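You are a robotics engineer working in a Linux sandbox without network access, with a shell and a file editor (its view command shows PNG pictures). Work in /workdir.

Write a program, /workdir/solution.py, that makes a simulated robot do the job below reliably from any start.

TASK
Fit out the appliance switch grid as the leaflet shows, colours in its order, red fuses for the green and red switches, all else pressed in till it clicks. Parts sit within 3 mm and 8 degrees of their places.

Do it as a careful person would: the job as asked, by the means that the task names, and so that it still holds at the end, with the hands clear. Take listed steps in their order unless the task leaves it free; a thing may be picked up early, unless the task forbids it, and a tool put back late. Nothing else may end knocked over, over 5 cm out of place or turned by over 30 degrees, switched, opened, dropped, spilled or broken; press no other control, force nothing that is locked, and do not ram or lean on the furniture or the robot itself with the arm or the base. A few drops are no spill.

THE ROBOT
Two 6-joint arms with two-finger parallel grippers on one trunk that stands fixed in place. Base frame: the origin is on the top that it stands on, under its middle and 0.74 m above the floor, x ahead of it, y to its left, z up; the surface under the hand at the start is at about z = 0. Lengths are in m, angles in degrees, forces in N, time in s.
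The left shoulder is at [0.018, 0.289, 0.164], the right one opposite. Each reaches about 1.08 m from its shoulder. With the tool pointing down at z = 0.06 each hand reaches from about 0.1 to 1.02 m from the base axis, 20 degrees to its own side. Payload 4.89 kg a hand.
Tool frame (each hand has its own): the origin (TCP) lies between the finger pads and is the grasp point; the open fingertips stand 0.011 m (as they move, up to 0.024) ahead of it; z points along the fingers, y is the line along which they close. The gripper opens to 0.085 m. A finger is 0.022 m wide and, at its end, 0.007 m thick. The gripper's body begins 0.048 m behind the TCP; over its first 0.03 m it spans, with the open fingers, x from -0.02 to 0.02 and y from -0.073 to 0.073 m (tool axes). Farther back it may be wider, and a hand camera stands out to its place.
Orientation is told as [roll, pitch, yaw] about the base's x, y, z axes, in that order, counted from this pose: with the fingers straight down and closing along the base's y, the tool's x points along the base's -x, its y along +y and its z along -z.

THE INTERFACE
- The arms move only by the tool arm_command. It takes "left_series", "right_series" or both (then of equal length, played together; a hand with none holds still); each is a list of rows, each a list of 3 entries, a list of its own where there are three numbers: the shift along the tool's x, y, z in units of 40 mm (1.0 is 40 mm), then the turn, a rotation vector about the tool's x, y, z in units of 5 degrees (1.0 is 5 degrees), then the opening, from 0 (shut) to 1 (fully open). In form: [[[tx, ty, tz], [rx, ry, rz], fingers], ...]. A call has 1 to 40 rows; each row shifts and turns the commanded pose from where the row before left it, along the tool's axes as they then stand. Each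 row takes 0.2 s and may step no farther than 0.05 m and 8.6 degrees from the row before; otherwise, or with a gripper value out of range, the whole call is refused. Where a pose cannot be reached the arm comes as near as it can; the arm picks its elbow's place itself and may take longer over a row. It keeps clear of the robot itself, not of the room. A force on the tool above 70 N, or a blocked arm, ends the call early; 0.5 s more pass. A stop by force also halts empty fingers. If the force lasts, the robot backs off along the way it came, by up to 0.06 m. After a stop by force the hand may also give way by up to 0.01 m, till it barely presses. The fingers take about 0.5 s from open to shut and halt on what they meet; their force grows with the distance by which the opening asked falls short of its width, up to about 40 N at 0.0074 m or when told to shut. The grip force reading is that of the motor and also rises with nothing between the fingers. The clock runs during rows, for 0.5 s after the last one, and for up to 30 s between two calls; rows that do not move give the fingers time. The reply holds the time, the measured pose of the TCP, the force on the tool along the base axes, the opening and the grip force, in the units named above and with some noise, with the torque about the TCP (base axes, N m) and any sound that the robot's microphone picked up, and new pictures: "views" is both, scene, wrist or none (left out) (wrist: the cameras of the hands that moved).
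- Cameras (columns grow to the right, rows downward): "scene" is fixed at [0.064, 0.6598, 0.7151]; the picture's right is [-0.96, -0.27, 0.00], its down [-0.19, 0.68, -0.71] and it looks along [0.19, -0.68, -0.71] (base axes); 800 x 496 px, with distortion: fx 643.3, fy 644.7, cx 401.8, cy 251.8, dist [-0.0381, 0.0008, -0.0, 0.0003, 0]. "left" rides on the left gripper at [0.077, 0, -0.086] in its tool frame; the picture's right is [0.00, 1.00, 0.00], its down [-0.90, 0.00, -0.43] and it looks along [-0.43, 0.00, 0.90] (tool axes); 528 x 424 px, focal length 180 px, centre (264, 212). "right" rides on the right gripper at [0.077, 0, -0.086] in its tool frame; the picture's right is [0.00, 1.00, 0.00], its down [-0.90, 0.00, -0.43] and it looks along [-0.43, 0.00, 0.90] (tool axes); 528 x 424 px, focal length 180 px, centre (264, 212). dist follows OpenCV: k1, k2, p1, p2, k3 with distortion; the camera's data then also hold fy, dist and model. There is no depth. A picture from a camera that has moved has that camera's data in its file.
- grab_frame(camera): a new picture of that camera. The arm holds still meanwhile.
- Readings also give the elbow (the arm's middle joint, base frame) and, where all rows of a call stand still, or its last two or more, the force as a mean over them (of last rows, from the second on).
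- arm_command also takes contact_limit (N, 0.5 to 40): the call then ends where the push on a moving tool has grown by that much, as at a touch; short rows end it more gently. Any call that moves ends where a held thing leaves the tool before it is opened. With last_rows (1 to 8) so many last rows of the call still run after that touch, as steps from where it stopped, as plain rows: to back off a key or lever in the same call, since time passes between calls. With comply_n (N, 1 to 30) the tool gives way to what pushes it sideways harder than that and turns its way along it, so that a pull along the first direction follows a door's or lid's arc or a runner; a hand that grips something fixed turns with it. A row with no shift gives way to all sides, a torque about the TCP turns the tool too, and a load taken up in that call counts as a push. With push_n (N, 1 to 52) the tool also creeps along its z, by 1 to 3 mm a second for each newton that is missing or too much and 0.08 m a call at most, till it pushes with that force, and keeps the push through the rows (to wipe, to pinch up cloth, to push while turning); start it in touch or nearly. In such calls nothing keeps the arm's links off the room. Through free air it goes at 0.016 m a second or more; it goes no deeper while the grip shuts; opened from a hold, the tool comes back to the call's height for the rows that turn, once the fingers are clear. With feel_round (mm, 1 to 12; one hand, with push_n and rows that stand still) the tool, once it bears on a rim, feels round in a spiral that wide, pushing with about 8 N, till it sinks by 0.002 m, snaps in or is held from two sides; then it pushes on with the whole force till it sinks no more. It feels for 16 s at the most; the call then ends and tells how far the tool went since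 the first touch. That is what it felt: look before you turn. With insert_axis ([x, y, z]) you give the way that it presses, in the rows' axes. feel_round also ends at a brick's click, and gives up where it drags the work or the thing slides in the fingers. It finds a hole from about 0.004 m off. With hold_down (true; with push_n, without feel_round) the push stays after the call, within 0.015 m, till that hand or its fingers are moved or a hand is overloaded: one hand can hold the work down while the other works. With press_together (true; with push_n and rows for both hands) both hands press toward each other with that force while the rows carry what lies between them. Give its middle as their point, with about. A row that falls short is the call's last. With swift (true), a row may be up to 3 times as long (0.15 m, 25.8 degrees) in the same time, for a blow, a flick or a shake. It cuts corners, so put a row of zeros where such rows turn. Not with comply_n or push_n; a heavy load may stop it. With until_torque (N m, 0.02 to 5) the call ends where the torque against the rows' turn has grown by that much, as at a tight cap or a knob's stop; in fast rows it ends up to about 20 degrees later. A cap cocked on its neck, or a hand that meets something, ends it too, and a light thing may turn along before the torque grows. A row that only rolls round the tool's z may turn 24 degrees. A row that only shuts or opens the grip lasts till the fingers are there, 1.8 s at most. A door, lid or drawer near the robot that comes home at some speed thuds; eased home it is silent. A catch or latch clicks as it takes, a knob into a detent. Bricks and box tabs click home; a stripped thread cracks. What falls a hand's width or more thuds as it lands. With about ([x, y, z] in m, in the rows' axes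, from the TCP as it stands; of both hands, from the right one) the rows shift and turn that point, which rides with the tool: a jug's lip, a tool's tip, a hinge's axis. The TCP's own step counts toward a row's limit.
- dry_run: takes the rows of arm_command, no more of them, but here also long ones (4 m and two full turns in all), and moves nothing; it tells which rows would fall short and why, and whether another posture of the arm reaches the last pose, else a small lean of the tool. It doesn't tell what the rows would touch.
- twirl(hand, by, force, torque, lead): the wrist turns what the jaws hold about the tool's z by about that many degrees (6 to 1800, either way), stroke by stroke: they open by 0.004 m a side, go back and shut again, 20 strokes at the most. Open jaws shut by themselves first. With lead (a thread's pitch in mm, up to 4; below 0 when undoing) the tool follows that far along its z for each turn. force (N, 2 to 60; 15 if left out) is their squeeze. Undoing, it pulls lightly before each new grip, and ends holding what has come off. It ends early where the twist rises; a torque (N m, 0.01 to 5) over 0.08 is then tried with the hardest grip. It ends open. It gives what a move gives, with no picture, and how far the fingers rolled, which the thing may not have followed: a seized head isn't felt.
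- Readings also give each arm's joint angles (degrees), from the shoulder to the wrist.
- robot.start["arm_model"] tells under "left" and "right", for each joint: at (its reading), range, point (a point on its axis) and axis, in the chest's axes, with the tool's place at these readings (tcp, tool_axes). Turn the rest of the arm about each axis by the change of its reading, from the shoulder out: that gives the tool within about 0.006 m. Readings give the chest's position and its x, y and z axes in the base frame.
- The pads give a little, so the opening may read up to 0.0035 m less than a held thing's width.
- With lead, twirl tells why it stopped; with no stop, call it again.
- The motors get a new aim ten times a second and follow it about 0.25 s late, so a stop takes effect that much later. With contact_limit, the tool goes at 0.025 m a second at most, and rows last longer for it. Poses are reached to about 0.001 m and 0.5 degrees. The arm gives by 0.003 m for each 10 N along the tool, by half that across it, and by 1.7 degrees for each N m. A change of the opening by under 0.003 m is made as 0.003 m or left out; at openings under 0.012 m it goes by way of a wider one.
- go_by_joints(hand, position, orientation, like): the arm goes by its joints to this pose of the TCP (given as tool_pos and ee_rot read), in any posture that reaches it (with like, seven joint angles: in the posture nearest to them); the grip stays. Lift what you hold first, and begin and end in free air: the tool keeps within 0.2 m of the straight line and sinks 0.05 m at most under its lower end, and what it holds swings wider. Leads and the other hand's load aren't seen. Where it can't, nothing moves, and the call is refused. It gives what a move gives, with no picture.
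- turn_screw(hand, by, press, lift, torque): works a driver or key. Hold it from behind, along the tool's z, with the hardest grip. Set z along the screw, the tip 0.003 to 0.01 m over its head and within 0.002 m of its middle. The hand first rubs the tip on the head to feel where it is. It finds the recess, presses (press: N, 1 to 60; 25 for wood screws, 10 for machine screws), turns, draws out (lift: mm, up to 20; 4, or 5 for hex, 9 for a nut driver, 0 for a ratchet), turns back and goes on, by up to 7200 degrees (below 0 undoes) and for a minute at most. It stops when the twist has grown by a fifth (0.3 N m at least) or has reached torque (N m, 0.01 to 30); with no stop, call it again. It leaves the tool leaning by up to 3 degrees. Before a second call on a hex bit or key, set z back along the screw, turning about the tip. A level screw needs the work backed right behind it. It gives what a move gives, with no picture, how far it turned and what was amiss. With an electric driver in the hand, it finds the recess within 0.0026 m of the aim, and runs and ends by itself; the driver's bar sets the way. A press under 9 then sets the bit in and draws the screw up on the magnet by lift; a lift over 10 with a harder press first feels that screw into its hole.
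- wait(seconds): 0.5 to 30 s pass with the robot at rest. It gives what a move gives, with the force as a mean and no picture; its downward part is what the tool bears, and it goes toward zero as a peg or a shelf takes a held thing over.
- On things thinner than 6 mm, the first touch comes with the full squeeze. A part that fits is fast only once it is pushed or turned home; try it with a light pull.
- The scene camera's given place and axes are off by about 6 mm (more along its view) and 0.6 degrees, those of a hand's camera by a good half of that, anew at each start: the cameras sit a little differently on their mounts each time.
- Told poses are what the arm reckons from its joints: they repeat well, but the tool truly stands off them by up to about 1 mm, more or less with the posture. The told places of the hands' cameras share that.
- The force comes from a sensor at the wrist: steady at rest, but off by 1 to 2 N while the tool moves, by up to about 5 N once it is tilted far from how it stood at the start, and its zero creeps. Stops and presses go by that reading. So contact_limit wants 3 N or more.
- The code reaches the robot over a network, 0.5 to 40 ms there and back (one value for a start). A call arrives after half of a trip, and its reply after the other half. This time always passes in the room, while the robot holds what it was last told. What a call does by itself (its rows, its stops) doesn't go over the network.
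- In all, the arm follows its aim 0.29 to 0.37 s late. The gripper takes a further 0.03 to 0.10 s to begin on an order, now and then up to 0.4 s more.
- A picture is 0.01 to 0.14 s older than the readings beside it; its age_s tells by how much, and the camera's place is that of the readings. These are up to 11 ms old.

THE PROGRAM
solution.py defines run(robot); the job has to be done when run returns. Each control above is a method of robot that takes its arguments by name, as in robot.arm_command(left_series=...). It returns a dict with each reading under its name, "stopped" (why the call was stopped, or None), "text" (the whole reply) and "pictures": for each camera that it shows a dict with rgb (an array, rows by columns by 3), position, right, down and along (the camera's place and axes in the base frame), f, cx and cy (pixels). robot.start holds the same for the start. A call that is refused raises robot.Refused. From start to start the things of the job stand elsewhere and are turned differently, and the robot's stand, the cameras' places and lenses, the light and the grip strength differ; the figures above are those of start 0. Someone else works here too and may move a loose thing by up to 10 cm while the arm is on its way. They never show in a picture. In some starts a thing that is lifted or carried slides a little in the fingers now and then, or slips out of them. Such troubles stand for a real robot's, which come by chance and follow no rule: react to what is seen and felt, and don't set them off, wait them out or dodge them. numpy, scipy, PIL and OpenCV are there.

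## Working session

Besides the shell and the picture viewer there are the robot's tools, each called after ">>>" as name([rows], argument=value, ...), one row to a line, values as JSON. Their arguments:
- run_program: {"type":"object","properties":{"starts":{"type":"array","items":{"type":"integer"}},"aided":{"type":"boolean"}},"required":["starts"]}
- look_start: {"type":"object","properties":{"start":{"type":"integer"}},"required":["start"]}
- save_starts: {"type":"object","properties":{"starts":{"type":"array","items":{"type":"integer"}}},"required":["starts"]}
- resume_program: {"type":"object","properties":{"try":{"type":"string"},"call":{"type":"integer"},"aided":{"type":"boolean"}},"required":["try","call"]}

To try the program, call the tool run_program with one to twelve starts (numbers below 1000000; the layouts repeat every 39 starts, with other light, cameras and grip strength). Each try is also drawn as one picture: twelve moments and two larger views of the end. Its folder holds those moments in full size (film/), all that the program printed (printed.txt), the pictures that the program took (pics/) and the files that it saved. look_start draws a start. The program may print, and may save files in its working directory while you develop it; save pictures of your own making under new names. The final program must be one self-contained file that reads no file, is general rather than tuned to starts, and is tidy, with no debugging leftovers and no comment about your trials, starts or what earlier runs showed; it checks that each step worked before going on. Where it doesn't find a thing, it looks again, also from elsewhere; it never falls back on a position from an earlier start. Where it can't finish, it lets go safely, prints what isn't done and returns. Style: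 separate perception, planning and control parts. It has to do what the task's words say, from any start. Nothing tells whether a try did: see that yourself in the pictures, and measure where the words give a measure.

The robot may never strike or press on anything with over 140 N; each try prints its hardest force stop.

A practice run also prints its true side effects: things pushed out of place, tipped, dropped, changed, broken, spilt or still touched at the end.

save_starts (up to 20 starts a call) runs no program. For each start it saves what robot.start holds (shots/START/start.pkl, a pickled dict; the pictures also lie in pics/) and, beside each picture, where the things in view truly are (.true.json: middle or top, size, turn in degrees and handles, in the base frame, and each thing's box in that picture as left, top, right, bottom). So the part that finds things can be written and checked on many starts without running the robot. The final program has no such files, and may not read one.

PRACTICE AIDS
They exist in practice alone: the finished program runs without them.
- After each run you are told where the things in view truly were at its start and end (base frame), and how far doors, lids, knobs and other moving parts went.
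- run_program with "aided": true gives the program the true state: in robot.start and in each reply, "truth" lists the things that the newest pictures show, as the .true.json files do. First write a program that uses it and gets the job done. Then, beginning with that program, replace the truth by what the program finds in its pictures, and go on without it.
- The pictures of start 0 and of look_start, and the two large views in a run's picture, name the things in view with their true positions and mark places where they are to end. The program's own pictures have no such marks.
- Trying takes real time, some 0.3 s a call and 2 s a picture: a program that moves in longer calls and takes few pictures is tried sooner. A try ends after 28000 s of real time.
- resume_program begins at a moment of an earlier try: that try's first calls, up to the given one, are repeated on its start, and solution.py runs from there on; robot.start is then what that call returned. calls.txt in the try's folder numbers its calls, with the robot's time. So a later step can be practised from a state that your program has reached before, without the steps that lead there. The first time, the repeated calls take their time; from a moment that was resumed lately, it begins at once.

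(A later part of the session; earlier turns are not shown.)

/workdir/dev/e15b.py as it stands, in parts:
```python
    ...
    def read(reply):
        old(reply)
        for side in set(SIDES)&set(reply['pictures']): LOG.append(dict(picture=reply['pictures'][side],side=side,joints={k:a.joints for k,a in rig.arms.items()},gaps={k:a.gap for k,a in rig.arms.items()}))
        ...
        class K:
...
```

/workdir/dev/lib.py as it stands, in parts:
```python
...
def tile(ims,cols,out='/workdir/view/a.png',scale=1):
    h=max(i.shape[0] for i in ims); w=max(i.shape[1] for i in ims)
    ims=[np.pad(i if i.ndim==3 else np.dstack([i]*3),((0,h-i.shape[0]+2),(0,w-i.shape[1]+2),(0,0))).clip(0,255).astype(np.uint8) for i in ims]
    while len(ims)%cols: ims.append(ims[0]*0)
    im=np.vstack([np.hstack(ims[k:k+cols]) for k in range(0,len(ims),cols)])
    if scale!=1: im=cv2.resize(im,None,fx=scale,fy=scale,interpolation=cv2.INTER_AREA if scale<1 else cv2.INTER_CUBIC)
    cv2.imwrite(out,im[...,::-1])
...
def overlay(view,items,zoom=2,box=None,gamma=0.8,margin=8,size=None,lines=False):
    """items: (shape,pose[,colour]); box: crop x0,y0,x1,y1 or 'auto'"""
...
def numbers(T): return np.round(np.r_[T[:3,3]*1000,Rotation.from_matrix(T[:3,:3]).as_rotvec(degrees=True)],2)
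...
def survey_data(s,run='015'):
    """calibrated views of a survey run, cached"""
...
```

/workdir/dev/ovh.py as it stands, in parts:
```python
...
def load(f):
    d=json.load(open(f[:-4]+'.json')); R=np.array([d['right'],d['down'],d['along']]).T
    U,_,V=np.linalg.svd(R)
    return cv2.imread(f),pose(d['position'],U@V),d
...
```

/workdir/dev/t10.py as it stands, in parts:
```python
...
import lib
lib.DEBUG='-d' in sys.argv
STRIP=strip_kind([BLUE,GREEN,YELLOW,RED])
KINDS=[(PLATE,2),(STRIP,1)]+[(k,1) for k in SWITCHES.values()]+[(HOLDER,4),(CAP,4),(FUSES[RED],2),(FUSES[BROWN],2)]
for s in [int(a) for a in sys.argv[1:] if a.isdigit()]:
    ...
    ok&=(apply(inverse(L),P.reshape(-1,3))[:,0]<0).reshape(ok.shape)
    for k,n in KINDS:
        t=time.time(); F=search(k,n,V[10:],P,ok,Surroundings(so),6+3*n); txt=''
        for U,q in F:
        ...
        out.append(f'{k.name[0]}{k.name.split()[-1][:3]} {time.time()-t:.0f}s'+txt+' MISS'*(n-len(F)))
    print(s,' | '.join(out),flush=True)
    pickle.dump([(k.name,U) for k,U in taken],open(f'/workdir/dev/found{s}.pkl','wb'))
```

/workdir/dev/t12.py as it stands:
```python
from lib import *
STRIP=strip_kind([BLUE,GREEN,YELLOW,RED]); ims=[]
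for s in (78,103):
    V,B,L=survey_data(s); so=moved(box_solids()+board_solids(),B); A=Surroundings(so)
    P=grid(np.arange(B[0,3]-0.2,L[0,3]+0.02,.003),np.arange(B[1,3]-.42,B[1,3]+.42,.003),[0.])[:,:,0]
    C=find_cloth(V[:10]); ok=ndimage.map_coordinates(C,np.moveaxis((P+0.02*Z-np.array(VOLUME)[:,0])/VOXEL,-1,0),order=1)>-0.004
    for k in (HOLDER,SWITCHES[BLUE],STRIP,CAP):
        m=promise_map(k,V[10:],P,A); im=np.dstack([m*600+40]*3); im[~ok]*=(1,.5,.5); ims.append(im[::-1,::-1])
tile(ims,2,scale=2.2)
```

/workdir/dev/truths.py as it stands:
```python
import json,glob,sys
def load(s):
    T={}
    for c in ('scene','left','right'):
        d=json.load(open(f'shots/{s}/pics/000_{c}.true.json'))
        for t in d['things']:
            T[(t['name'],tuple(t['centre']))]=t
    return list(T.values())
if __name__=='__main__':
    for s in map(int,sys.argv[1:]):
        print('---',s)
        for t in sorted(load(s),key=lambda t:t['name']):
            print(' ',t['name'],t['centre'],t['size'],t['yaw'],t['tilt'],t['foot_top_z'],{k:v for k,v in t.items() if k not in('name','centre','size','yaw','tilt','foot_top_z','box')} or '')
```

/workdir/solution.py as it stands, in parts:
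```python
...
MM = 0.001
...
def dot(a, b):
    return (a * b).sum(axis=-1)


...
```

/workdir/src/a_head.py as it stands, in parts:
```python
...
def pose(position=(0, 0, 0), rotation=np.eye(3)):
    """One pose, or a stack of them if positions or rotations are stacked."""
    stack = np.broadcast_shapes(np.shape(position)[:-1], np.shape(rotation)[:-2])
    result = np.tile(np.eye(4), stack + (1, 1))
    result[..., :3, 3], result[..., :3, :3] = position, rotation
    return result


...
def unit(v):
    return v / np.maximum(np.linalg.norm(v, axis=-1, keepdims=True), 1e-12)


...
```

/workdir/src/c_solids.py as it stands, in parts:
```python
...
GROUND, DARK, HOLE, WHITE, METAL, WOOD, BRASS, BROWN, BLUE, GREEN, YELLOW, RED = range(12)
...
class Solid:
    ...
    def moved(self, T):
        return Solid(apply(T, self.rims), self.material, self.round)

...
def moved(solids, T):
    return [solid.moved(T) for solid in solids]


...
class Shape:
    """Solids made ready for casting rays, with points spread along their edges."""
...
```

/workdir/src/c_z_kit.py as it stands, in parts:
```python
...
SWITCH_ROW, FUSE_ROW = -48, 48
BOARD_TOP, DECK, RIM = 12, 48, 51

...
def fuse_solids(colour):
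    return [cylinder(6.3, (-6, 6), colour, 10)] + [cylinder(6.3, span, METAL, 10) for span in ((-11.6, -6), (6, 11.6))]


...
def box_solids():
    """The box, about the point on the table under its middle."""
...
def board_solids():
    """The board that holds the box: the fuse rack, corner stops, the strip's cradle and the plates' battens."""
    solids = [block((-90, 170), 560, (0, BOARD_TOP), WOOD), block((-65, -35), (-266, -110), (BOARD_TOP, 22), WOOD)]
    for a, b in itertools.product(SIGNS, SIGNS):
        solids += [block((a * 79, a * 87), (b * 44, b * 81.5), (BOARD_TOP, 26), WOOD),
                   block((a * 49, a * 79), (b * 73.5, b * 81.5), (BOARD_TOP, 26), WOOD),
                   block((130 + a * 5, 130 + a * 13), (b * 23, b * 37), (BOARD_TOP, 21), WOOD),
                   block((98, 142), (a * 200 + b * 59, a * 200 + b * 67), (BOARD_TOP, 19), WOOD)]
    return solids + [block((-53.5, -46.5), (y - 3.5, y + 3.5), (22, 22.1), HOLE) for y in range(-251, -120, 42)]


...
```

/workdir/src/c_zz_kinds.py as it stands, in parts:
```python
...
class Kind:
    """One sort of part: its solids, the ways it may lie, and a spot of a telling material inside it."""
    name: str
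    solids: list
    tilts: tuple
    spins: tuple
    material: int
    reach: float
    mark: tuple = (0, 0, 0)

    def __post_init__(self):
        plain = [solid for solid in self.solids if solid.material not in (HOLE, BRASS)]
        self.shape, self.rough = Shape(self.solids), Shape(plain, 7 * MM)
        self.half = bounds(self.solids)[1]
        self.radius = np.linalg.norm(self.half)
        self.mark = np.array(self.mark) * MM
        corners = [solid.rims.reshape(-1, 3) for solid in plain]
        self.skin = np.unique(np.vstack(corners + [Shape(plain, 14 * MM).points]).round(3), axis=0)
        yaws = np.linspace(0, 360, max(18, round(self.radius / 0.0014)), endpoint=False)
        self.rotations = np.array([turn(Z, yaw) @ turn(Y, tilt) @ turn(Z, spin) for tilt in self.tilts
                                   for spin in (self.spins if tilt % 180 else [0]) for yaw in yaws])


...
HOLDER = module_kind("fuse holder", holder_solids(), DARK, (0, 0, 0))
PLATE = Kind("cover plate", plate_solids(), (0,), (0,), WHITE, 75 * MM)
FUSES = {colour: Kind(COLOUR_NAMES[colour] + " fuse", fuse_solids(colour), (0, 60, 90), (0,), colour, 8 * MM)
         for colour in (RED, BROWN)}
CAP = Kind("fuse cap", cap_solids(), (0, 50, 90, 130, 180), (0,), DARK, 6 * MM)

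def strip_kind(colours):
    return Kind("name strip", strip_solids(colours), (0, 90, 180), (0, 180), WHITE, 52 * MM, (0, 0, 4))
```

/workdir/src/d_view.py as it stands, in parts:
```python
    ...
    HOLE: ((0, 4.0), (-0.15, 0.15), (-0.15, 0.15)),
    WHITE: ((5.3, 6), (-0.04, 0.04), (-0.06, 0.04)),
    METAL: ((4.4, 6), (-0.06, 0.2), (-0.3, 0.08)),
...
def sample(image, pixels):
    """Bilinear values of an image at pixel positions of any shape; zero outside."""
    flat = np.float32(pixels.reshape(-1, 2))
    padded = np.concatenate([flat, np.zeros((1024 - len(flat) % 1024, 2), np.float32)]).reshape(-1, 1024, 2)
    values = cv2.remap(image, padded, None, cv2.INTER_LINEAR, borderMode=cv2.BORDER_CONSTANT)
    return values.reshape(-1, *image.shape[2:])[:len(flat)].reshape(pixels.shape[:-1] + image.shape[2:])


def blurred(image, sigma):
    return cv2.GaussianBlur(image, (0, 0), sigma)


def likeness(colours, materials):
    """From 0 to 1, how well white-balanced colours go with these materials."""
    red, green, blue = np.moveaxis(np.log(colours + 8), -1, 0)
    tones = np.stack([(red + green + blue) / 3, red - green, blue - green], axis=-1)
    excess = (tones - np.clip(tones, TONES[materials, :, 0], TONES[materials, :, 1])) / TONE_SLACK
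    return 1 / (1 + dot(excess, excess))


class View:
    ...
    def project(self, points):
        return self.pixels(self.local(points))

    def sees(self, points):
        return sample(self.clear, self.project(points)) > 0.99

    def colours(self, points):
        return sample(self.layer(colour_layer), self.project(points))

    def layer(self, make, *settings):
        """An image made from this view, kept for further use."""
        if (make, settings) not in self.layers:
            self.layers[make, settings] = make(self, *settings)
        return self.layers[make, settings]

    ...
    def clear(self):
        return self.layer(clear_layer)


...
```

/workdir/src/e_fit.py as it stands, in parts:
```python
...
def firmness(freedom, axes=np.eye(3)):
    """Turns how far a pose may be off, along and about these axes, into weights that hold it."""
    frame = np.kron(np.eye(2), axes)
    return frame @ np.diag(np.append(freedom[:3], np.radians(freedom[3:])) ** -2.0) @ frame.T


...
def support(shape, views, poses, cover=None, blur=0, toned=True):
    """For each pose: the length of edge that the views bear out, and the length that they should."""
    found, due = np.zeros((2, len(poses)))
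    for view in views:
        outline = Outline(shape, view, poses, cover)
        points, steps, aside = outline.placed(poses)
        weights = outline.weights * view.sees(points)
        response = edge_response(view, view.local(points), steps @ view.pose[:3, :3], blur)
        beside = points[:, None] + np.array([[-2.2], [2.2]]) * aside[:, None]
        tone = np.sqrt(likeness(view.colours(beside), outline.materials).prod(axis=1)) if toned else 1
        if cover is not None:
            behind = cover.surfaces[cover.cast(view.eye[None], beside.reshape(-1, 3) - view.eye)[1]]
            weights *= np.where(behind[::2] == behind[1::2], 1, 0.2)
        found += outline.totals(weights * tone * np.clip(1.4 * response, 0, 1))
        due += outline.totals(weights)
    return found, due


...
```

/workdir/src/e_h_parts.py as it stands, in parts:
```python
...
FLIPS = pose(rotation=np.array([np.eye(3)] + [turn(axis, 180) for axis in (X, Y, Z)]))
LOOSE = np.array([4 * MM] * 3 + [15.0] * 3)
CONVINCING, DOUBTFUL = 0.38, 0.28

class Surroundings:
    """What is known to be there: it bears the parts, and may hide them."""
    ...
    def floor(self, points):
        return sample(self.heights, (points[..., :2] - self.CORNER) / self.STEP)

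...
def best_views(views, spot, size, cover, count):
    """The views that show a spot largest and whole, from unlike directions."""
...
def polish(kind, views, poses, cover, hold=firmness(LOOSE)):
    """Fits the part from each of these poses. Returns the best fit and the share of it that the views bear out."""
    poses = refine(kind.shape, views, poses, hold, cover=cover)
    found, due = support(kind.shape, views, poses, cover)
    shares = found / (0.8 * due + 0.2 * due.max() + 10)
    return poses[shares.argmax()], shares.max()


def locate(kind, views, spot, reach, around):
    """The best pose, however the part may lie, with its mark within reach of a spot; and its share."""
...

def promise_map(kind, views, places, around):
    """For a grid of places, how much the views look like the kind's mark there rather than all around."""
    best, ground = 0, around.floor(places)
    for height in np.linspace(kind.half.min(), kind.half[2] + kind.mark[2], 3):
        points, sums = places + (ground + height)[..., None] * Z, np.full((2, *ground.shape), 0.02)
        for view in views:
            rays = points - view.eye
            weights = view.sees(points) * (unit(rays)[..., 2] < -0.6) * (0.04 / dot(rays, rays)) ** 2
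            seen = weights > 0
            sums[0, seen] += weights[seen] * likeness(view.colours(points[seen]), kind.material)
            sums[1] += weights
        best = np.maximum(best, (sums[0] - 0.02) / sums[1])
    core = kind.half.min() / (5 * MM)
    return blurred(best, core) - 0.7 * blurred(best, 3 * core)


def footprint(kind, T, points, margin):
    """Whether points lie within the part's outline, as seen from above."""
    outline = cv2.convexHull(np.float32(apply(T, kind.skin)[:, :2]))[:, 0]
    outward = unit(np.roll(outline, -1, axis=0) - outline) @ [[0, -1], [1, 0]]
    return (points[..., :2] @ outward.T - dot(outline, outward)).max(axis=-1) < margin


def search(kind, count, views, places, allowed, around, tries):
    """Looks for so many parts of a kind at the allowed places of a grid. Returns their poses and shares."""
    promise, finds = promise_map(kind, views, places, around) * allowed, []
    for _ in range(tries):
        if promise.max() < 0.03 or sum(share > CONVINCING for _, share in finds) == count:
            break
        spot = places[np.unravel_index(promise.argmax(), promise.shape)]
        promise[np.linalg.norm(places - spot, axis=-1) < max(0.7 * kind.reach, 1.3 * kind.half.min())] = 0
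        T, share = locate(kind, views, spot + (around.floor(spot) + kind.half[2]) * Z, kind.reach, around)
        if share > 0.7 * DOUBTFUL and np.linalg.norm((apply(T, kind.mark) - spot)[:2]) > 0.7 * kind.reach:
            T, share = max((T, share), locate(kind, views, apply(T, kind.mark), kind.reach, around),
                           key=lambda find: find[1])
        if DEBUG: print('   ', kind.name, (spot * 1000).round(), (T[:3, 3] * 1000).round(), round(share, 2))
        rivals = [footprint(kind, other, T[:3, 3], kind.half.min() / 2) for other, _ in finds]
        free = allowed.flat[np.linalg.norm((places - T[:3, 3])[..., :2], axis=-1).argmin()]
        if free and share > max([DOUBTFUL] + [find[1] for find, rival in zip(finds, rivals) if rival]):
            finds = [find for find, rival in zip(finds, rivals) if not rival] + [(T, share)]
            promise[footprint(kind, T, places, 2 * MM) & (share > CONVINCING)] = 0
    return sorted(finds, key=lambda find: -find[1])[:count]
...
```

View /workdir/view/a.png

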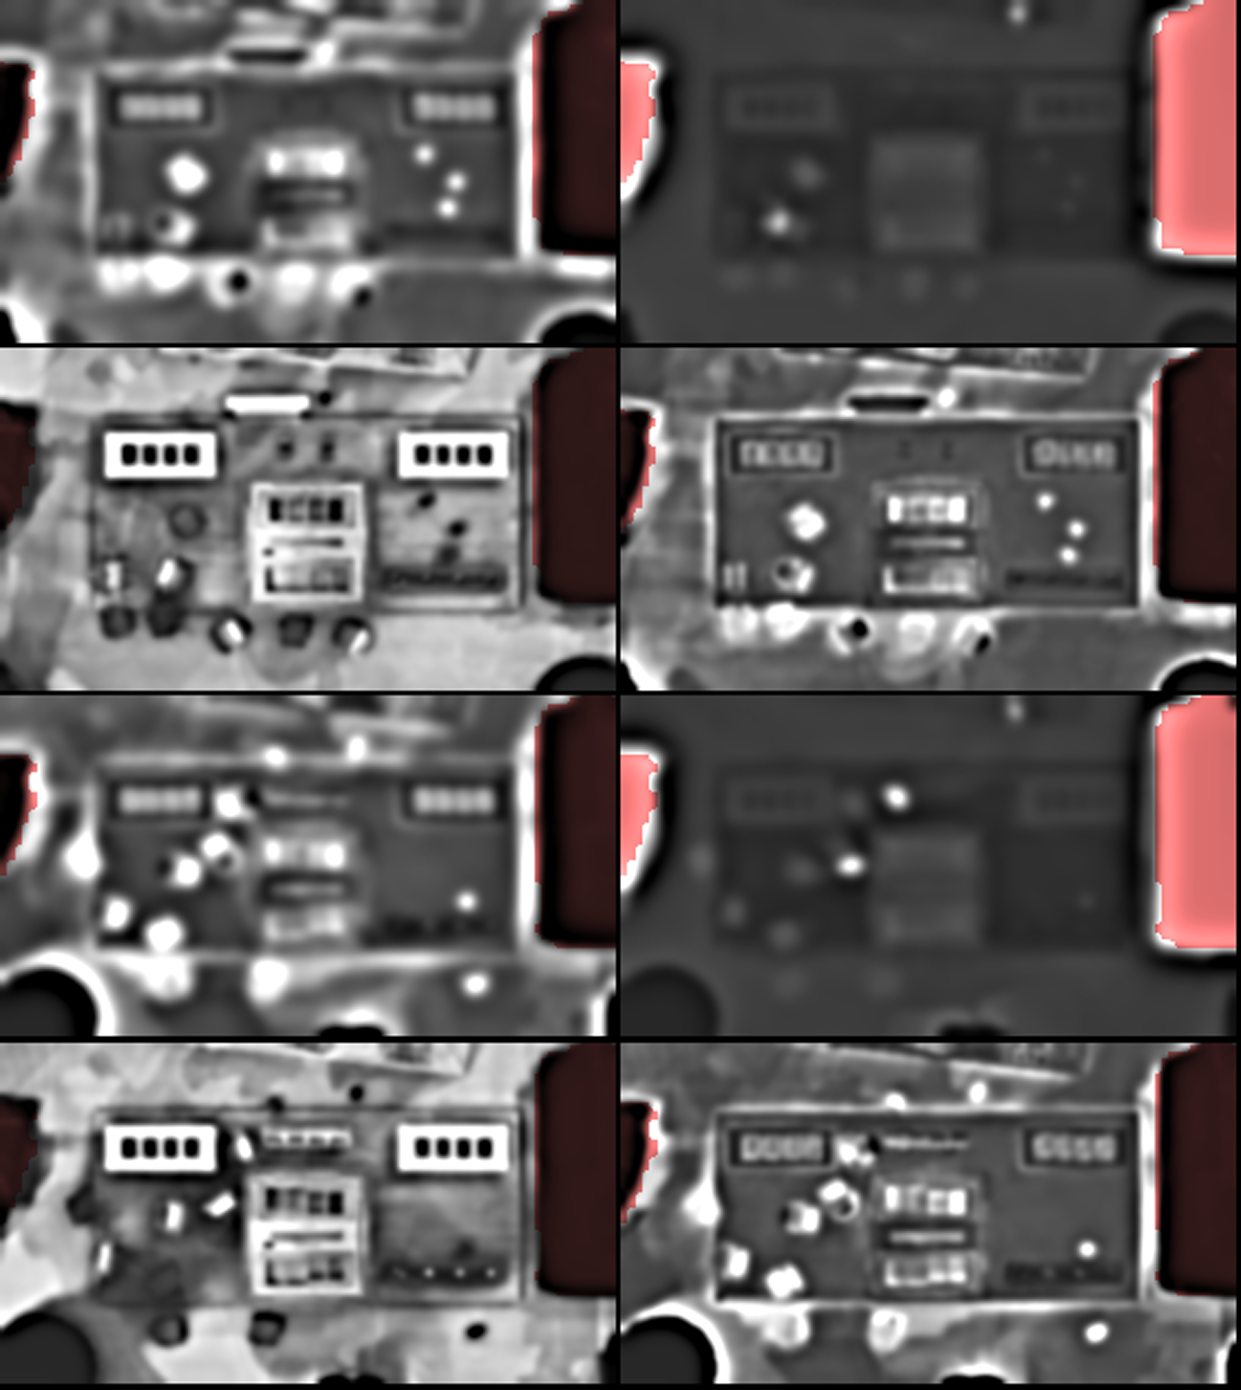

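```bash
cd /workdir && python - <<'E'
s=open('src/e_h_parts.py').read()
a=s.index('def promise_map'); b=s.index('def footprint')
s=s[:a]+'''def corner_layer(view, blur):
    """High where clear edges of unlike directions lie close together."""
    edges = view.layer(edge_layer, 0)
    edges = edges * np.linalg.norm(edges, axis=2, keepdims=True) ** 2
    return blurred(np.linalg.norm(edges, axis=2), blur) - np.linalg.norm(blurred(edges, blur), axis=2)


def promise_map(kind, views, places, around):
    """For a grid of places, how much the views show the kind's telling material there, with corners about it."""
    best, ground, core = 0, around.floor(places), kind.half.min()
    for height in np.linspace(core, kind.half[2] + kind.mark[2], 3):
        points, sums = places + (ground + height)[..., None] * Z, np.zeros((3, *ground.shape))
        for view in views:
            rays = points - view.eye
            weights = view.sees(points) * (unit(rays)[..., 2] < -0.6) * (0.04 / dot(rays, rays)) ** 2
            seen = points[weights > 0]
            corners = sample(view.layer(corner_layer, 5 + 4 * (core > 10 * MM)), view.project(seen))
            cues = [likeness(view.colours(seen), kind.material), np.sqrt(np.abs(corners)), np.ones(len(seen))]
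            sums[:, weights > 0] += weights[weights > 0] * cues
        tone, corners = sums[:2] / (sums[2] + 0.02)
        best = np.maximum(best, blurred(tone, core / (7 * MM)) * corners ** 2)
    return best


'''+s[b:]
open('src/e_h_parts.py','w').write(s)
E
sed -i 's/m\*600+40/m*255\/m[ok].max()/' dev/t12.py; sed -i 's/; im=np.dstack/; print(m[ok].max()); im=np.dstack/' dev/t12.py; time python dev/t12.py
```

```text
0.08835501286480112
0.059168251867973226
0.09532986411354022
0.09597484081378037
0.07316109292830505
0.037021885530660485
0.07415845948695539
0.09241132564501797
real	0m10.174s
user	0m9.771s
sys	0m0.250s
```

View /workdir/view/a.png

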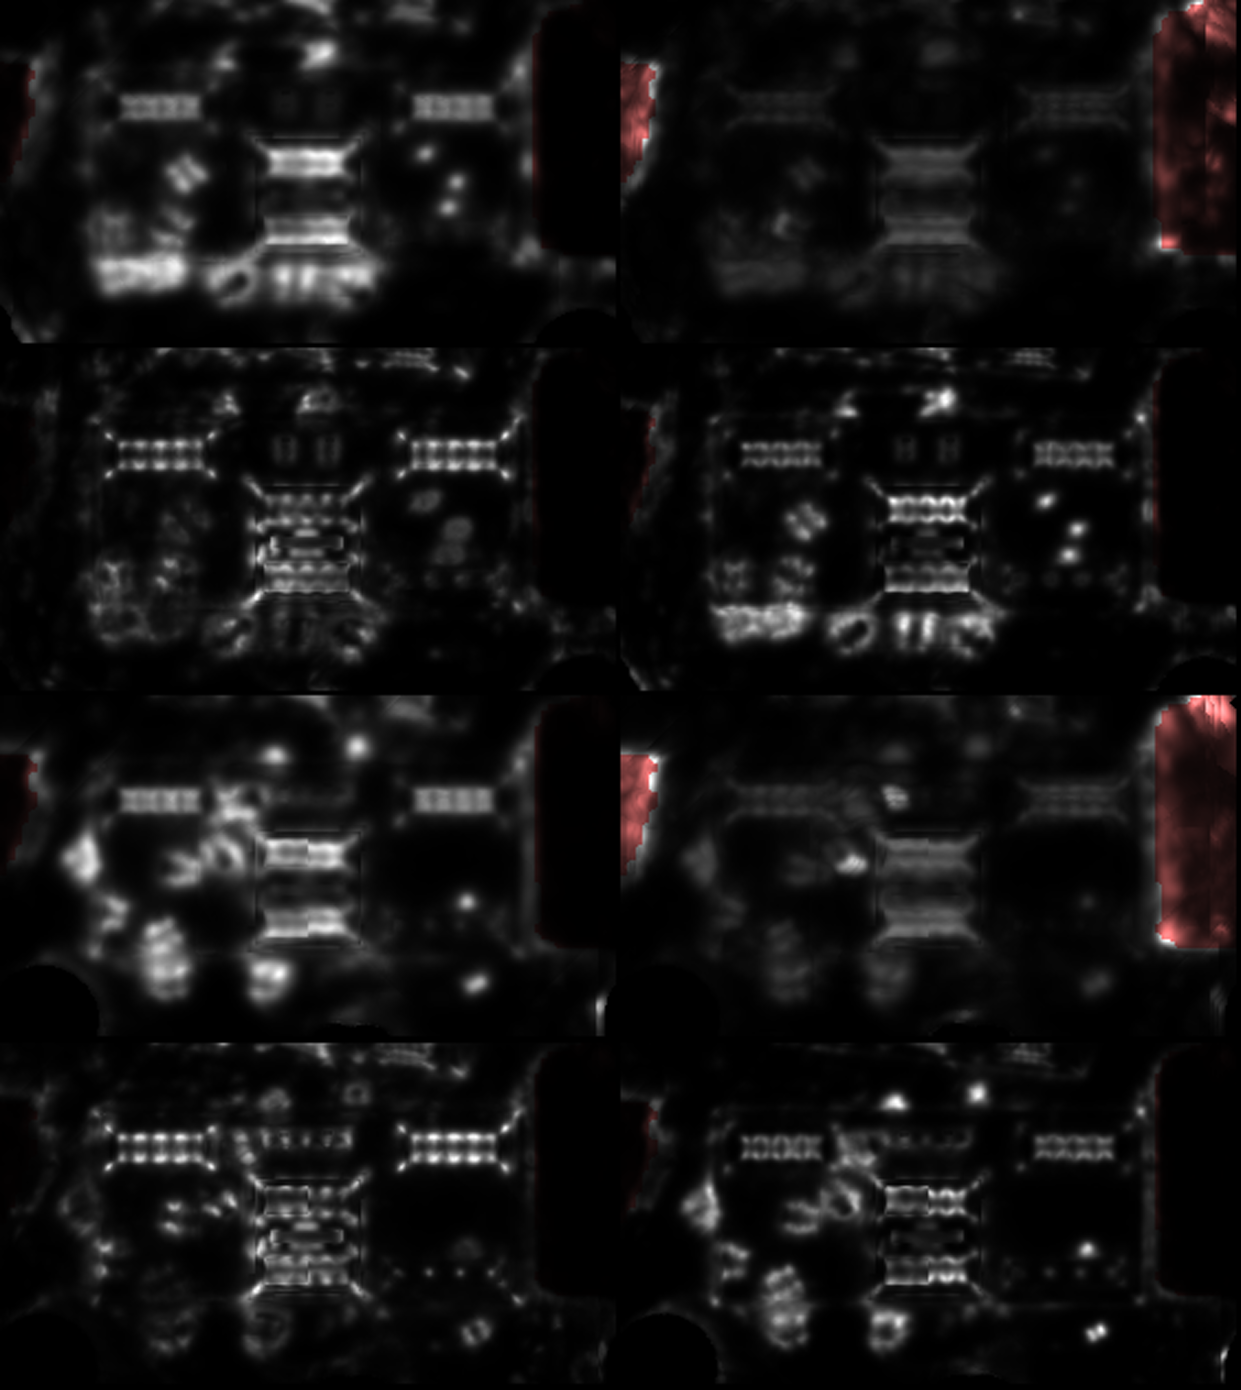

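```bash
cd /workdir && python - <<'E'
s=open('src/e_h_parts.py').read()
s=s.replace('''        tone, corners = sums[:2] / (sums[2] + 0.02)
        best = np.maximum(best, blurred(tone, core / (7 * MM)) * corners ** 2)''','''        tone, corners = (blurred(total / (sums[2] + 0.02), core / (7 * MM)) for total in sums[:2])
        best = np.maximum(best, tone ** 2 * corners)''').replace("promise.max() < 0.03","promise.max() < 0.004")
open('src/e_h_parts.py','w').write(s)
s=open('dev/t10.py').read()
s=s.replace("[(PLATE,2),(STRIP,1)]+","[(PLATE,2)]+").replace("(FUSES[BROWN],2)]","(FUSES[BROWN],2),(STRIP,1)]").replace(">-0.004",">0.008")
s=s.replace("    for k,n in KINDS","    ok&=~((abs(P[...,0]-B[0,3])<0.08)&(abs(P[...,1]-B[1,3])<0.075))\n    for k,n in KINDS")
open('dev/t10.py','w').write(s)
E
cat > dev/t13.py <<'E'
from lib import *
ims=[]
for s in (78,103):
    V,B,L=survey_data(s)
    for y,c in ((-.125,RED),(-.209,BROWN)):
        T=B@pose((-.05,y,.0245+.0007)); sh=FUSES[c].shape
        W=best_views(V,T[:3,3],.01,Shape(moved(box_solids(),B)),4)
        ims+=[overlay(v,[(sh,T)],box='auto',size=300,margin=6,gamma=.6) for v in W]
tile(ims,8)
E
python dev/t13.py; time (python dev/t10.py 78 79 92 93 94 & python dev/t10.py 98 103 104 115; wait)
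```

```text
98 cpla 13s 0.67? 0.63 | bswi 3s 0.40 | gswi 2s 0.44 | yswi 2s 0.43 | rswi 4s 0.43 | fhol 15s 0.53 0.51 0.48 0.40 | fcap 4s 0.65 0.55 0.47 0.43? | rfus 6s 0.33(!4,176/0) 0.31(!5,175/0) | bfus 5s 0.39(!6,1/0) 0.37(!5,4/0) | nstr 14s 0.40?
78 cpla 17s 0.75? 0.62? | bswi 9s 0.47 | gswi 2s 0.50 | yswi 2s 0.46 | rswi 2s 0.44 | fhol 29s 0.51 0.51 0.49 0.44 | fcap 6s 0.55 0.51 0.47 0.46 | rfus 4s 0.37 MISS | bfus 4s 0.35(!4,177/0) MISS | nstr 41s 0.32?
103 cpla 13s 0.76? 0.72 | bswi 4s 0.42 | gswi 4s 0.48 | yswi 14s 0.48 | rswi 2s 0.44 | fhol 23s 0.52 0.51? 0.48 0.47? | fcap 2s 0.73 0.65 0.58 0.48 | rfus 4s 0.37 0.34(!3,179/0) | bfus 1s 0.40(!4,1/0) 0.38(!4,5/0) | nstr 34s MISS
79 cpla 15s 0.71 0.69 | bswi 8s 0.41 | gswi 2s 0.40 | yswi 2s 0.53 | rswi 2s 0.45 | fhol 32s 0.48 0.45 0.38 MISS | fcap 8s 0.61 0.55 0.45 0.38 | rfus 5s 0.34? 0.30? | bfus 4s 0.38? 0.35? | nstr 17s 0.40
104 cpla 19s 0.70 0.60 | bswi 4s 0.40 | gswi 2s 0.45 | yswi 2s 0.39 | rswi 2s 0.52 | fhol 32s 0.57 0.50 0.48 0.47 | fcap 7s 0.73 0.47 0.47 0.33? | rfus 5s 0.33? 0.31? | bfus 6s 0.40? MISS | nstr 7s 0.56
115 cpla 12s 0.71 0.68 | bswi 2s 0.45 | gswi 2s 0.39 | yswi 2s 0.39 | rswi 2s 0.46 | fhol 18s 0.50 0.45 0.44 0.41 | fcap 2s 0.65 0.52 0.48 0.43 | rfus 4s 0.34? MISS | bfus 4s 0.38? 0.37? | nstr 7s 0.46
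92 cpla 9s 0.72 0.66 | bswi 14s 0.32 | gswi 2s 0.43 | yswi 14s 0.31 | rswi 21s 0.34 | fhol 37s 0.50 0.43 0.36 0.34 | fcap 6s 0.45 0.43 0.42 0.39 | rfus 4s 0.35 0.33? | bfus 2s 0.42 0.40? | nstr 27s 0.44?
93 cpla 22s 0.71? 0.64? | bswi 13s 0.41 | gswi 3s 0.39 | yswi 2s 0.50 | rswi 3s 0.38 | fhol 16s 0.52 0.49 0.48 0.45 | fcap 7s 0.63 0.63 0.45 0.29(!16,92/0) | rfus 4s 0.33 0.30 | bfus 1s 0.39 0.38 | nstr 17s 0.41?
94 cpla 12s 0.72? 0.67 | bswi 3s 0.43 | gswi 2s 0.43 | yswi 2s 0.43 | rswi 2s 0.42 | fhol 9s 0.50 0.50 0.48 0.44 | fcap 4s 0.59? 0.56 0.44 0.39 | rfus 5s 0.30(!5,178/0) MISS | bfus 5s 0.33 0.32(!5,2/0) | nstr 18s 0.41?
real	8m17.975s
user	13m21.439s
sys	0m2.521s
```

View /workdir/view/a.png

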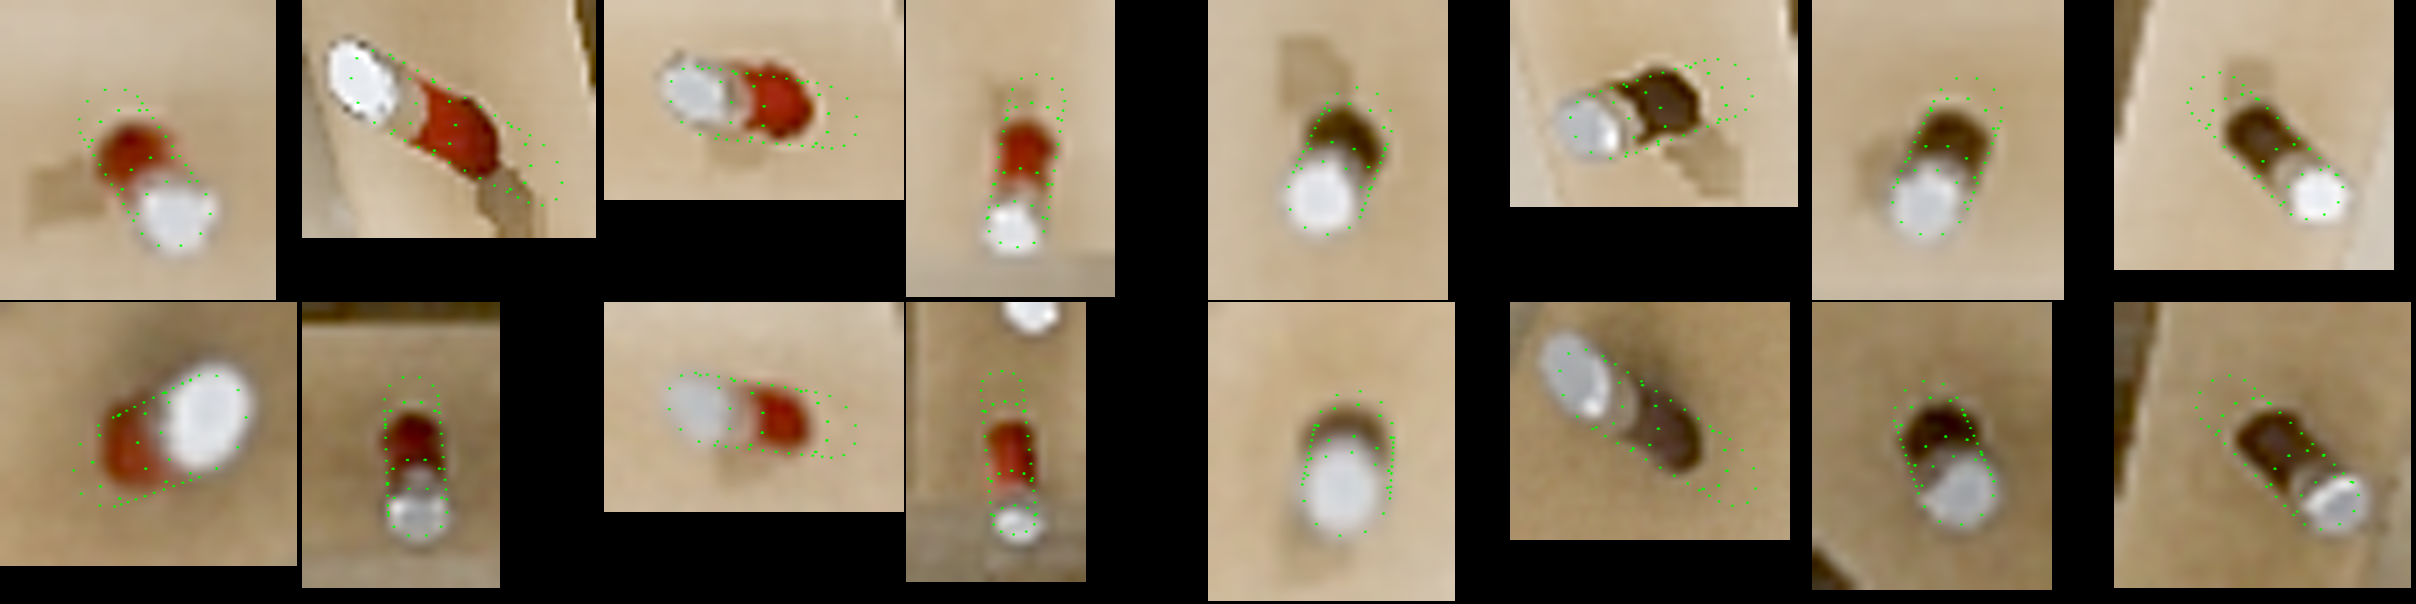

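```bash
cd /workdir && sed -i 's/((-11.6, -6), (6, 11.6))/((-12.4, -6), (6, 12.4))/' src/c_z_kit.py && cat > dev/t14.py <<'E'
from lib import *
STRIP=strip_kind([BLUE,GREEN,YELLOW,RED]); K={k.name:k for k in [PLATE,HOLDER,CAP,STRIP,*SWITCHES.values(),*FUSES.values()]}
ims=[]
for s,names in ((92,('blue switch','yellow switch','red switch')),(78,('name strip',)),(93,('fuse cap',)),(104,('fuse cap',))):
    V,B,L=survey_data(s); F=pickle.load(open(f'/workdir/dev/found{s}.pkl','rb')); cov=Shape(moved(box_solids(),B))
    for n in names:
        T=[U for m,U in F if m==n][-1]; print(s,n,numbers(T))
        ims+=[overlay(v,[(K[n].shape,T)],box='auto',size=250,margin=6,gamma=.7) for v in best_views(V[10:],T[:3,3],K[n].radius*.7,cov,6)]
tile(ims,6)
V,B,L=survey_data(103); A=Surroundings(moved(box_solids()+board_solids(),B))
T,q=locate(STRIP,V[10:],np.array([.37,.03,.025]),STRIP.reach,A); print(numbers(T),q,A.floor(np.array([[.37,.09,0],[.373,.09,0],[.376,.09,0]])))
print([(t['centre'],t['tilt']) for t in truths.load(93%39) if t['name']=='fuse cap'],[(t['centre'],t['tilt']) for t in truths.load(104%39) if t['name']=='fuse cap'])
E
python dev/t14.py
```

```text
92 blue switch [244.71 226.48  34.36   1.57  -0.24 179.95]
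92 yellow switch [244.81 272.66  34.19   0.88   1.27   0.05]
92 red switch [244.77 180.34  34.97   0.82   1.24   0.36]
78 name strip [478.62  13.09   7.36 123.47  -0.   130.24]
93 fuse cap [182.87 -37.51   9.81  49.8   82.4  -48.28]
104 fuse cap [ 184.72  133.07    5.58  131.42    4.43 -114.98]
[369.85  60.22  25.77  -0.04  -1.4   -0.08] 0.4696344376078394 [0.0125 0.0125 0.021 ]
[([0.174, -0.024, 0.009], 0), ([0.455, -0.078, 0.021], 0), ([0.317, -0.199, 0.021], 0), ([0.476, -0.216, 0.008], 90)] [([0.385, -0.091, 0.021], 0), ([0.228, 0.104, 0.021], 0), ([0.315, -0.207, 0.021], 0), ([0.166, -0.181, 0.009], 180)]
```

View /workdir/view/a.png

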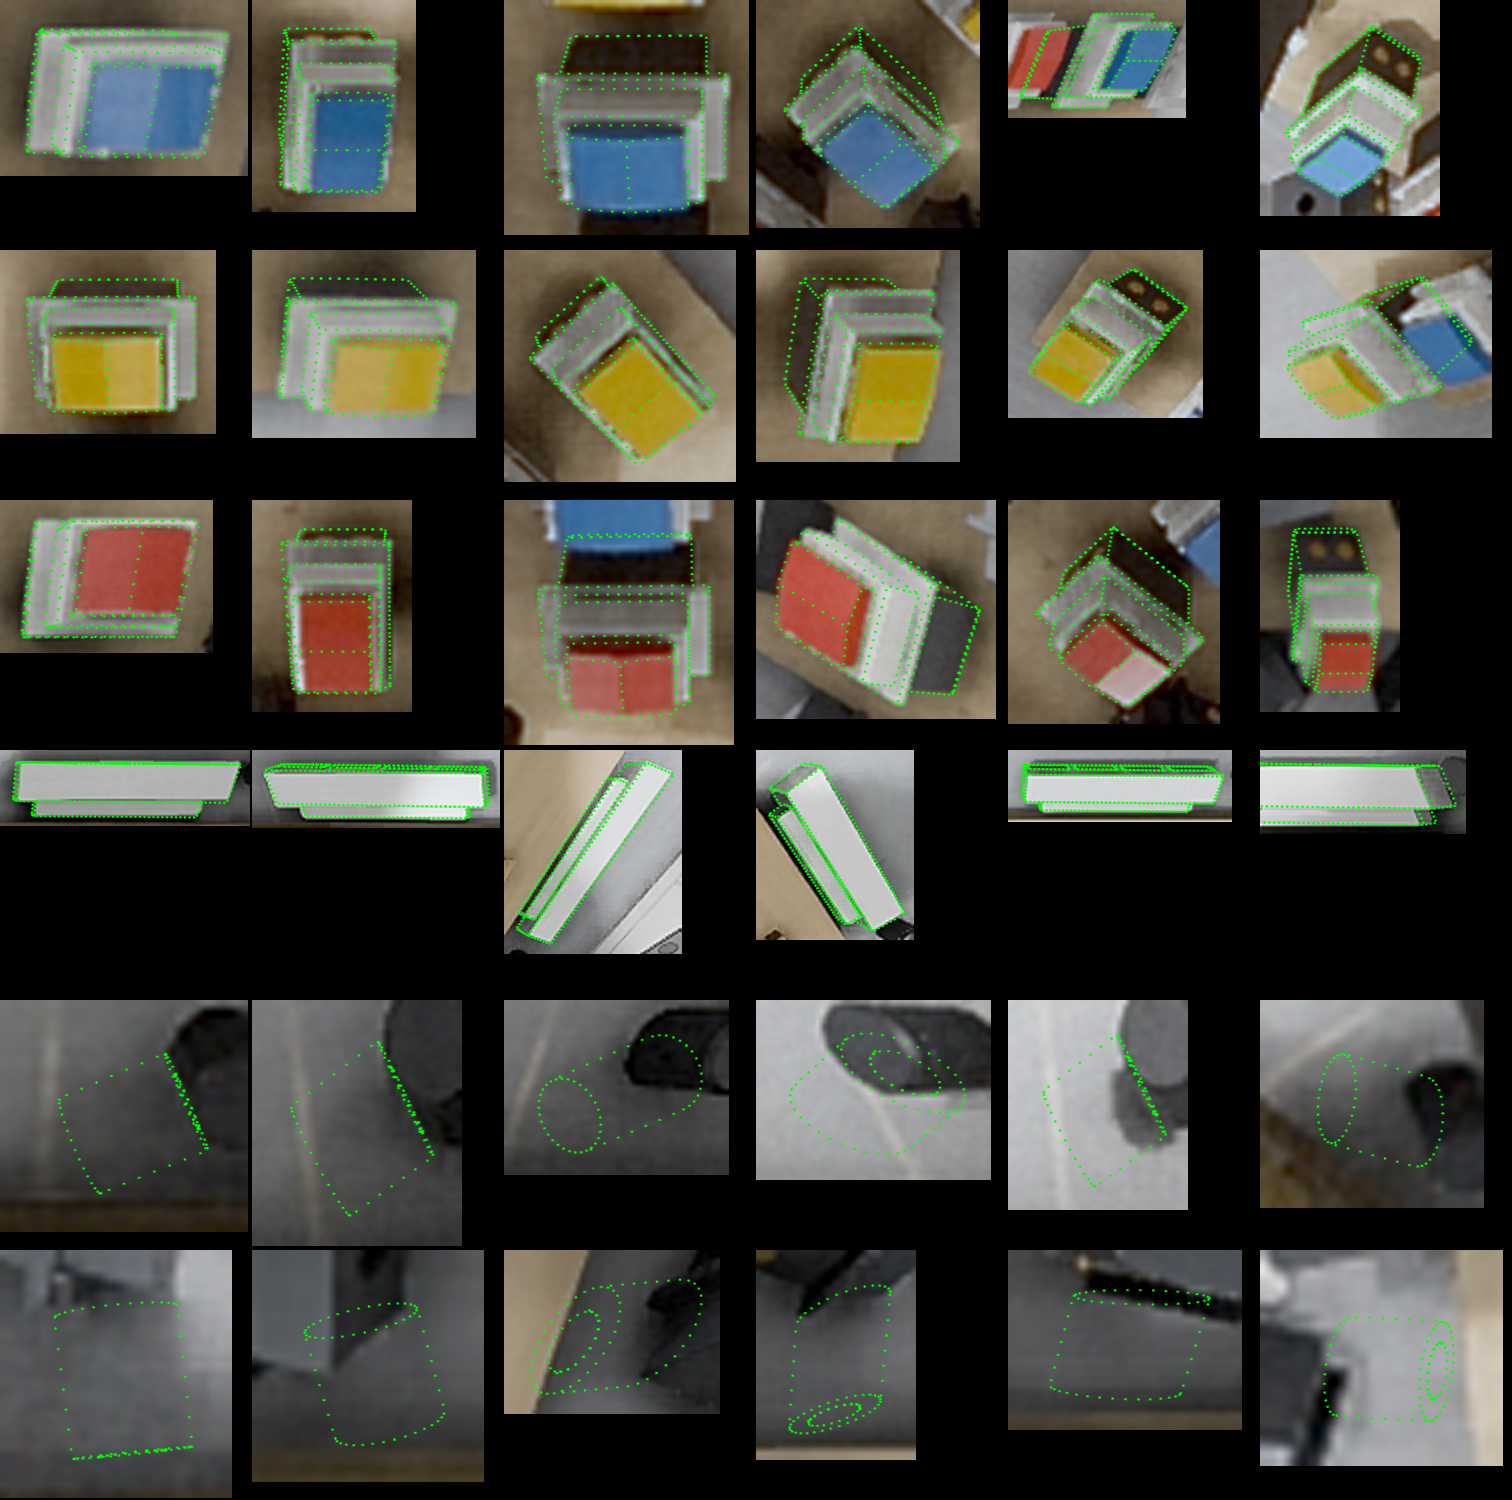

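```bash
cd /workdir && python - <<'E'
s=open('src/e_fit.py').read()
s=s.replace('''        tone = np.sqrt(likeness(view.colours(beside), outline.materials).prod(axis=1)) if toned else 1
''','''        colours = view.colours(beside)
        contrast = np.linalg.norm(colours[:, 0] - colours[:, 1], axis=1) / (colours.mean(axis=(1, 2)) + 20)
        needed = np.where(outline.materials[:, 0] == outline.materials[:, 1], 0.04, 0.2)
        tone = np.sqrt(likeness(colours, outline.materials).prod(axis=1)) * np.minimum(contrast / needed, 1)
''').replace("weights * tone * np.clip","weights * tone ** toned * np.clip")
open('src/e_fit.py','w').write(s)
s=open('src/d_view.py').read()
s=s.replace("WHITE: ((5.3, 6)","WHITE: ((4.95, 6)")
open('src/d_view.py','w').write(s)
s=open('src/c_zz_kinds.py').read()
s=s.replace("    mark: tuple = (0, 0, 0)\n","    mark: tuple = (0, 0, 0)\n    homes: tuple = ()\n")
s=s.replace("WHITE, 75 * MM)","WHITE, 75 * MM,\n             homes=((120, -200, 24), (120, 200, 24)))").replace("colour, 8 * MM)","colour, 8 * MM,\n                      homes=tuple((-50, y, 24.5) for y in RACK_HOLES))").replace("DARK, 6 * MM)","DARK, 10 * MM)").replace("52 * MM, (0, 0, 4))","52 * MM, (0, 0, 4),\n                homes=((130, 0, 25),))")
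open('src/c_zz_kinds.py','w').write(s)
s=open('src/c_z_kit.py').read()
s=s.replace("for y in range(-251, -120, 42)]","for y in RACK_HOLES]").replace("BOARD_TOP, DECK","RACK_HOLES = (-125, -167, -209, -251)\nBOARD_TOP, DECK",1)
open('src/c_z_kit.py','w').write(s)
s=open('src/e_h_parts.py').read()
s=s.replace("< max(0.7 * kind.reach, 1.3 * kind.half.min())]","< 0.9 * kind.reach]")
s=s.replace("CONVINCING, DOUBTFUL = 0.38, 0.28","SNUG = np.array([0.3 * MM] * 3 + [0.7] * 3)\nCONVINCING, DOUBTFUL = 0.36, 0.26")
s=s.replace('''def corner_layer''','''def confirm(kind, views, T, around, freedom):
    """The part's pose near an expected one, or near that turned over, and its share."""
    cover = around.cover(T[:3, 3])
    views = best_views(views, T[:3, 3], 0.7 * kind.radius, cover, 6)
    return polish(kind, views, T @ FLIPS, cover, firmness(freedom)) if views else (T, 0.0)


def corner_layer''')
open('src/e_h_parts.py','w').write(s)
s=open('dev/t10.py').read()
s=s.replace("t=time.time(); F=search(k,n,V[10:],P,ok,Surroundings(so),6+3*n); txt=''","""t=time.time(); A=Surroundings(so); H=[confirm(k,V[10:],B@pose(np.array(h)*MM),A,SNUG) for h in k.homes]; F=[h for h in H if h[1]>DOUBTFUL][:n]
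        txt=''.join(f' [{h[1]:.2f}]' for h in H)
        if len(F)<n: F+=search(k,n-len(F),V[10:],P,ok,A,6+3*n)""")
s=s.replace("lib.DEBUG='-d' in sys.argv","lib.DEBUG=True\nLOG=[]\nlib.print=lambda *a:LOG.append(a)")
s=s.replace("    print(s,' | '","    rest={}\n    for a in LOG:\n        if all(np.linalg.norm(a[3]/1000-U[:3,3])>0.004 for _,U in taken): rest[a[1]]=max(rest.get(a[1],0),float(a[4]))\n    if '-d' in sys.argv: [print(*a) for a in LOG]\n    LOG.clear(); out.append(str(rest))\n    print(s,' | '")
open('dev/t10.py','w').write(s)
E
time (python dev/t10.py 78 79 92 93 94 & python dev/t10.py 98 103 104 115; wait)
```

```text
98 cpla 1s [0.71] [0.72] 0.71? 0.72 | bswi 3s 0.44 | gswi 2s 0.46 | yswi 2s 0.46 | rswi 4s 0.45 | fhol 15s 0.52 0.51 0.44 0.40 | fcap 5s 0.64 0.55 0.47 0.43? | rfus 5s [0.25] [0.26] [0.25] [0.24] 0.29(!5,174/0) 0.29(!5,3/0) | bfus 0s [0.06] [0.29] [0.29] [0.08] 0.29 0.29 | nstr 0s [0.43] 0.43? | {'red switch': 0.1, 'fuse holder': 0.2, 'fuse cap': 0.21, 'red fuse': 0.25}
78 cpla 1s [0.80] [0.67] 0.80? 0.67? | bswi 12s 0.49 | gswi 2s 0.53 | yswi 2s 0.49 | rswi 2s 0.46 | fhol 36s 0.51 0.51 0.49 MISS | fcap 9s 0.55 0.47 0.46 MISS | rfus 5s [0.19] [0.22] [0.25] [0.18] 0.30(!4,178/0) 0.26(!0,179/0) | bfus 4s [0.05] [0.25] [0.25] [0.18] MISS MISS | nstr 7s [0.01] 0.36? | {'blue switch': 0.11, 'fuse holder': 0.23, 'fuse cap': 0.25, 'red fuse': 0.24, 'brown fuse': 0.23}
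103 cpla 1s [0.83] [0.78] 0.83? 0.78 | bswi 5s 0.43 | gswi 4s 0.50 | yswi 14s MISS | rswi 2s 0.45 | fhol 19s 0.51 0.50? 0.47 0.47? | fcap 3s 0.73 0.65 0.57 0.48 | rfus 0s [0.29] [0.29] [0.29] [0.22] 0.29 0.29(!1,0/0) | bfus 0s [0.20] [0.33] [0.33] [0.21] 0.33 0.33 | nstr 0s [0.50] 0.50 | {'blue switch': 0.1, 'green switch': 0.13, 'yellow switch': 0.11, 'fuse holder': 0.18, 'fuse cap': 0.18}
79 cpla 1s [0.76] [0.76] 0.76 0.76 | bswi 12s 0.43 | gswi 2s 0.42 | yswi 2s 0.58 | rswi 2s 0.49 | fhol 30s 0.45 0.38 MISS MISS | fcap 9s 0.61 0.55 0.45 0.38 | rfus 5s [0.21] [0.27] [0.17] [0.19] 0.27? 0.31? | bfus 4s [0.06] [0.25] [0.21] [0.17] 0.31? MISS | nstr 7s [0.01] 0.48 | {'blue switch': 0.14, 'fuse holder': 0.17, 'fuse cap': 0.36, 'red fuse': 0.26, 'brown fuse': 0.23}
104 cpla 1s [0.72] [0.67] 0.72 0.67 | bswi 5s 0.43 | gswi 2s 0.47 | yswi 2s 0.45 | rswi 2s 0.54 | fhol 35s 0.57 0.49 0.46 MISS | fcap 9s 0.73 0.47 MISS MISS | rfus 5s [0.23] [0.23] [0.23] [0.22] 0.34? 0.32? | bfus 5s [0.18] [0.19] [0.25] [0.04] 0.36? 0.28? | nstr 7s [0.01] 0.59 | {'blue switch': 0.12, 'fuse holder': 0.25, 'fuse cap': 0.24, 'red fuse': 0.23, 'brown fuse': 0.23}
92 cpla 1s [0.79] [0.72] 0.79 0.72 | bswi 3s 0.38 | gswi 2s 0.45 | yswi 2s 0.37 | rswi 2s 0.40 | fhol 32s 0.49 0.42 0.35 MISS | fcap 9s 0.45 0.42 0.42 0.39 | rfus 0s [0.31] [0.31] [0.31] [0.31] 0.31? 0.31? | bfus 0s [0.22] [0.33] [0.35] [0.33] 0.33? 0.35 | nstr 0s [0.47] 0.47? | {'fuse holder': 0.18, 'fuse cap': 0.26}
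115 cpla 1s [0.76] [0.73] 0.76 0.73 | bswi 3s 0.49 | gswi 2s 0.40 | yswi 2s 0.42 | rswi 2s 0.48 | fhol 29s 0.50 0.44 0.44 0.41 | fcap 3s 0.65 0.51 0.48 0.42 | rfus 4s [0.23] [0.25] [0.24] [0.21] 0.31? MISS | bfus 0s [0.20] [0.28] [0.28] [0.08] 0.28? 0.28? | nstr 7s [0.02] 0.50 | {'fuse holder': 0.28, 'fuse cap': 0.19, 'red fuse': 0.24}
93 cpla 1s [0.78] [0.73] 0.78? 0.73? | bswi 15s MISS | gswi 11s 0.45 | yswi 2s 0.54 | rswi 4s 0.41 | fhol 19s 0.51 0.49 0.48 0.44 | fcap 10s 0.63 0.63 MISS MISS | rfus 5s [0.27] [0.25] [0.26] [0.19] 0.27 0.32(!1,177/0) | bfus 5s [0.15] [0.22] [0.28] [0.15] 0.28 0.36(!3,2/0) | nstr 0s [0.49] 0.49? | {'blue switch': 0.13, 'green switch': 0.12, 'red switch': 0.18, 'fuse holder': 0.18, 'fuse cap': 0.25, 'red fuse': 0.24, 'brown fuse': 0.2}
94 cpla 1s [0.76] [0.71] 0.76? 0.71 | bswi 3s 0.45 | gswi 2s 0.46 | yswi 2s 0.45 | rswi 2s 0.46 | fhol 9s 0.50 0.49 0.48 0.44 | fcap 4s 0.59? 0.52 0.44 0.39 | rfus 5s [0.20] [0.21] [0.22] [0.20] 0.29(!4,178/0) MISS | bfus 5s [0.16] [0.23] [0.25] [0.07] 0.31 0.31(!6,3/0) | nstr 0s [0.48] 0.48? | {'fuse cap': 0.26, 'red fuse': 0.2, 'brown fuse': 0.28}
real	5m15.815s
user	8m41.134s
sys	0m1.655s
```

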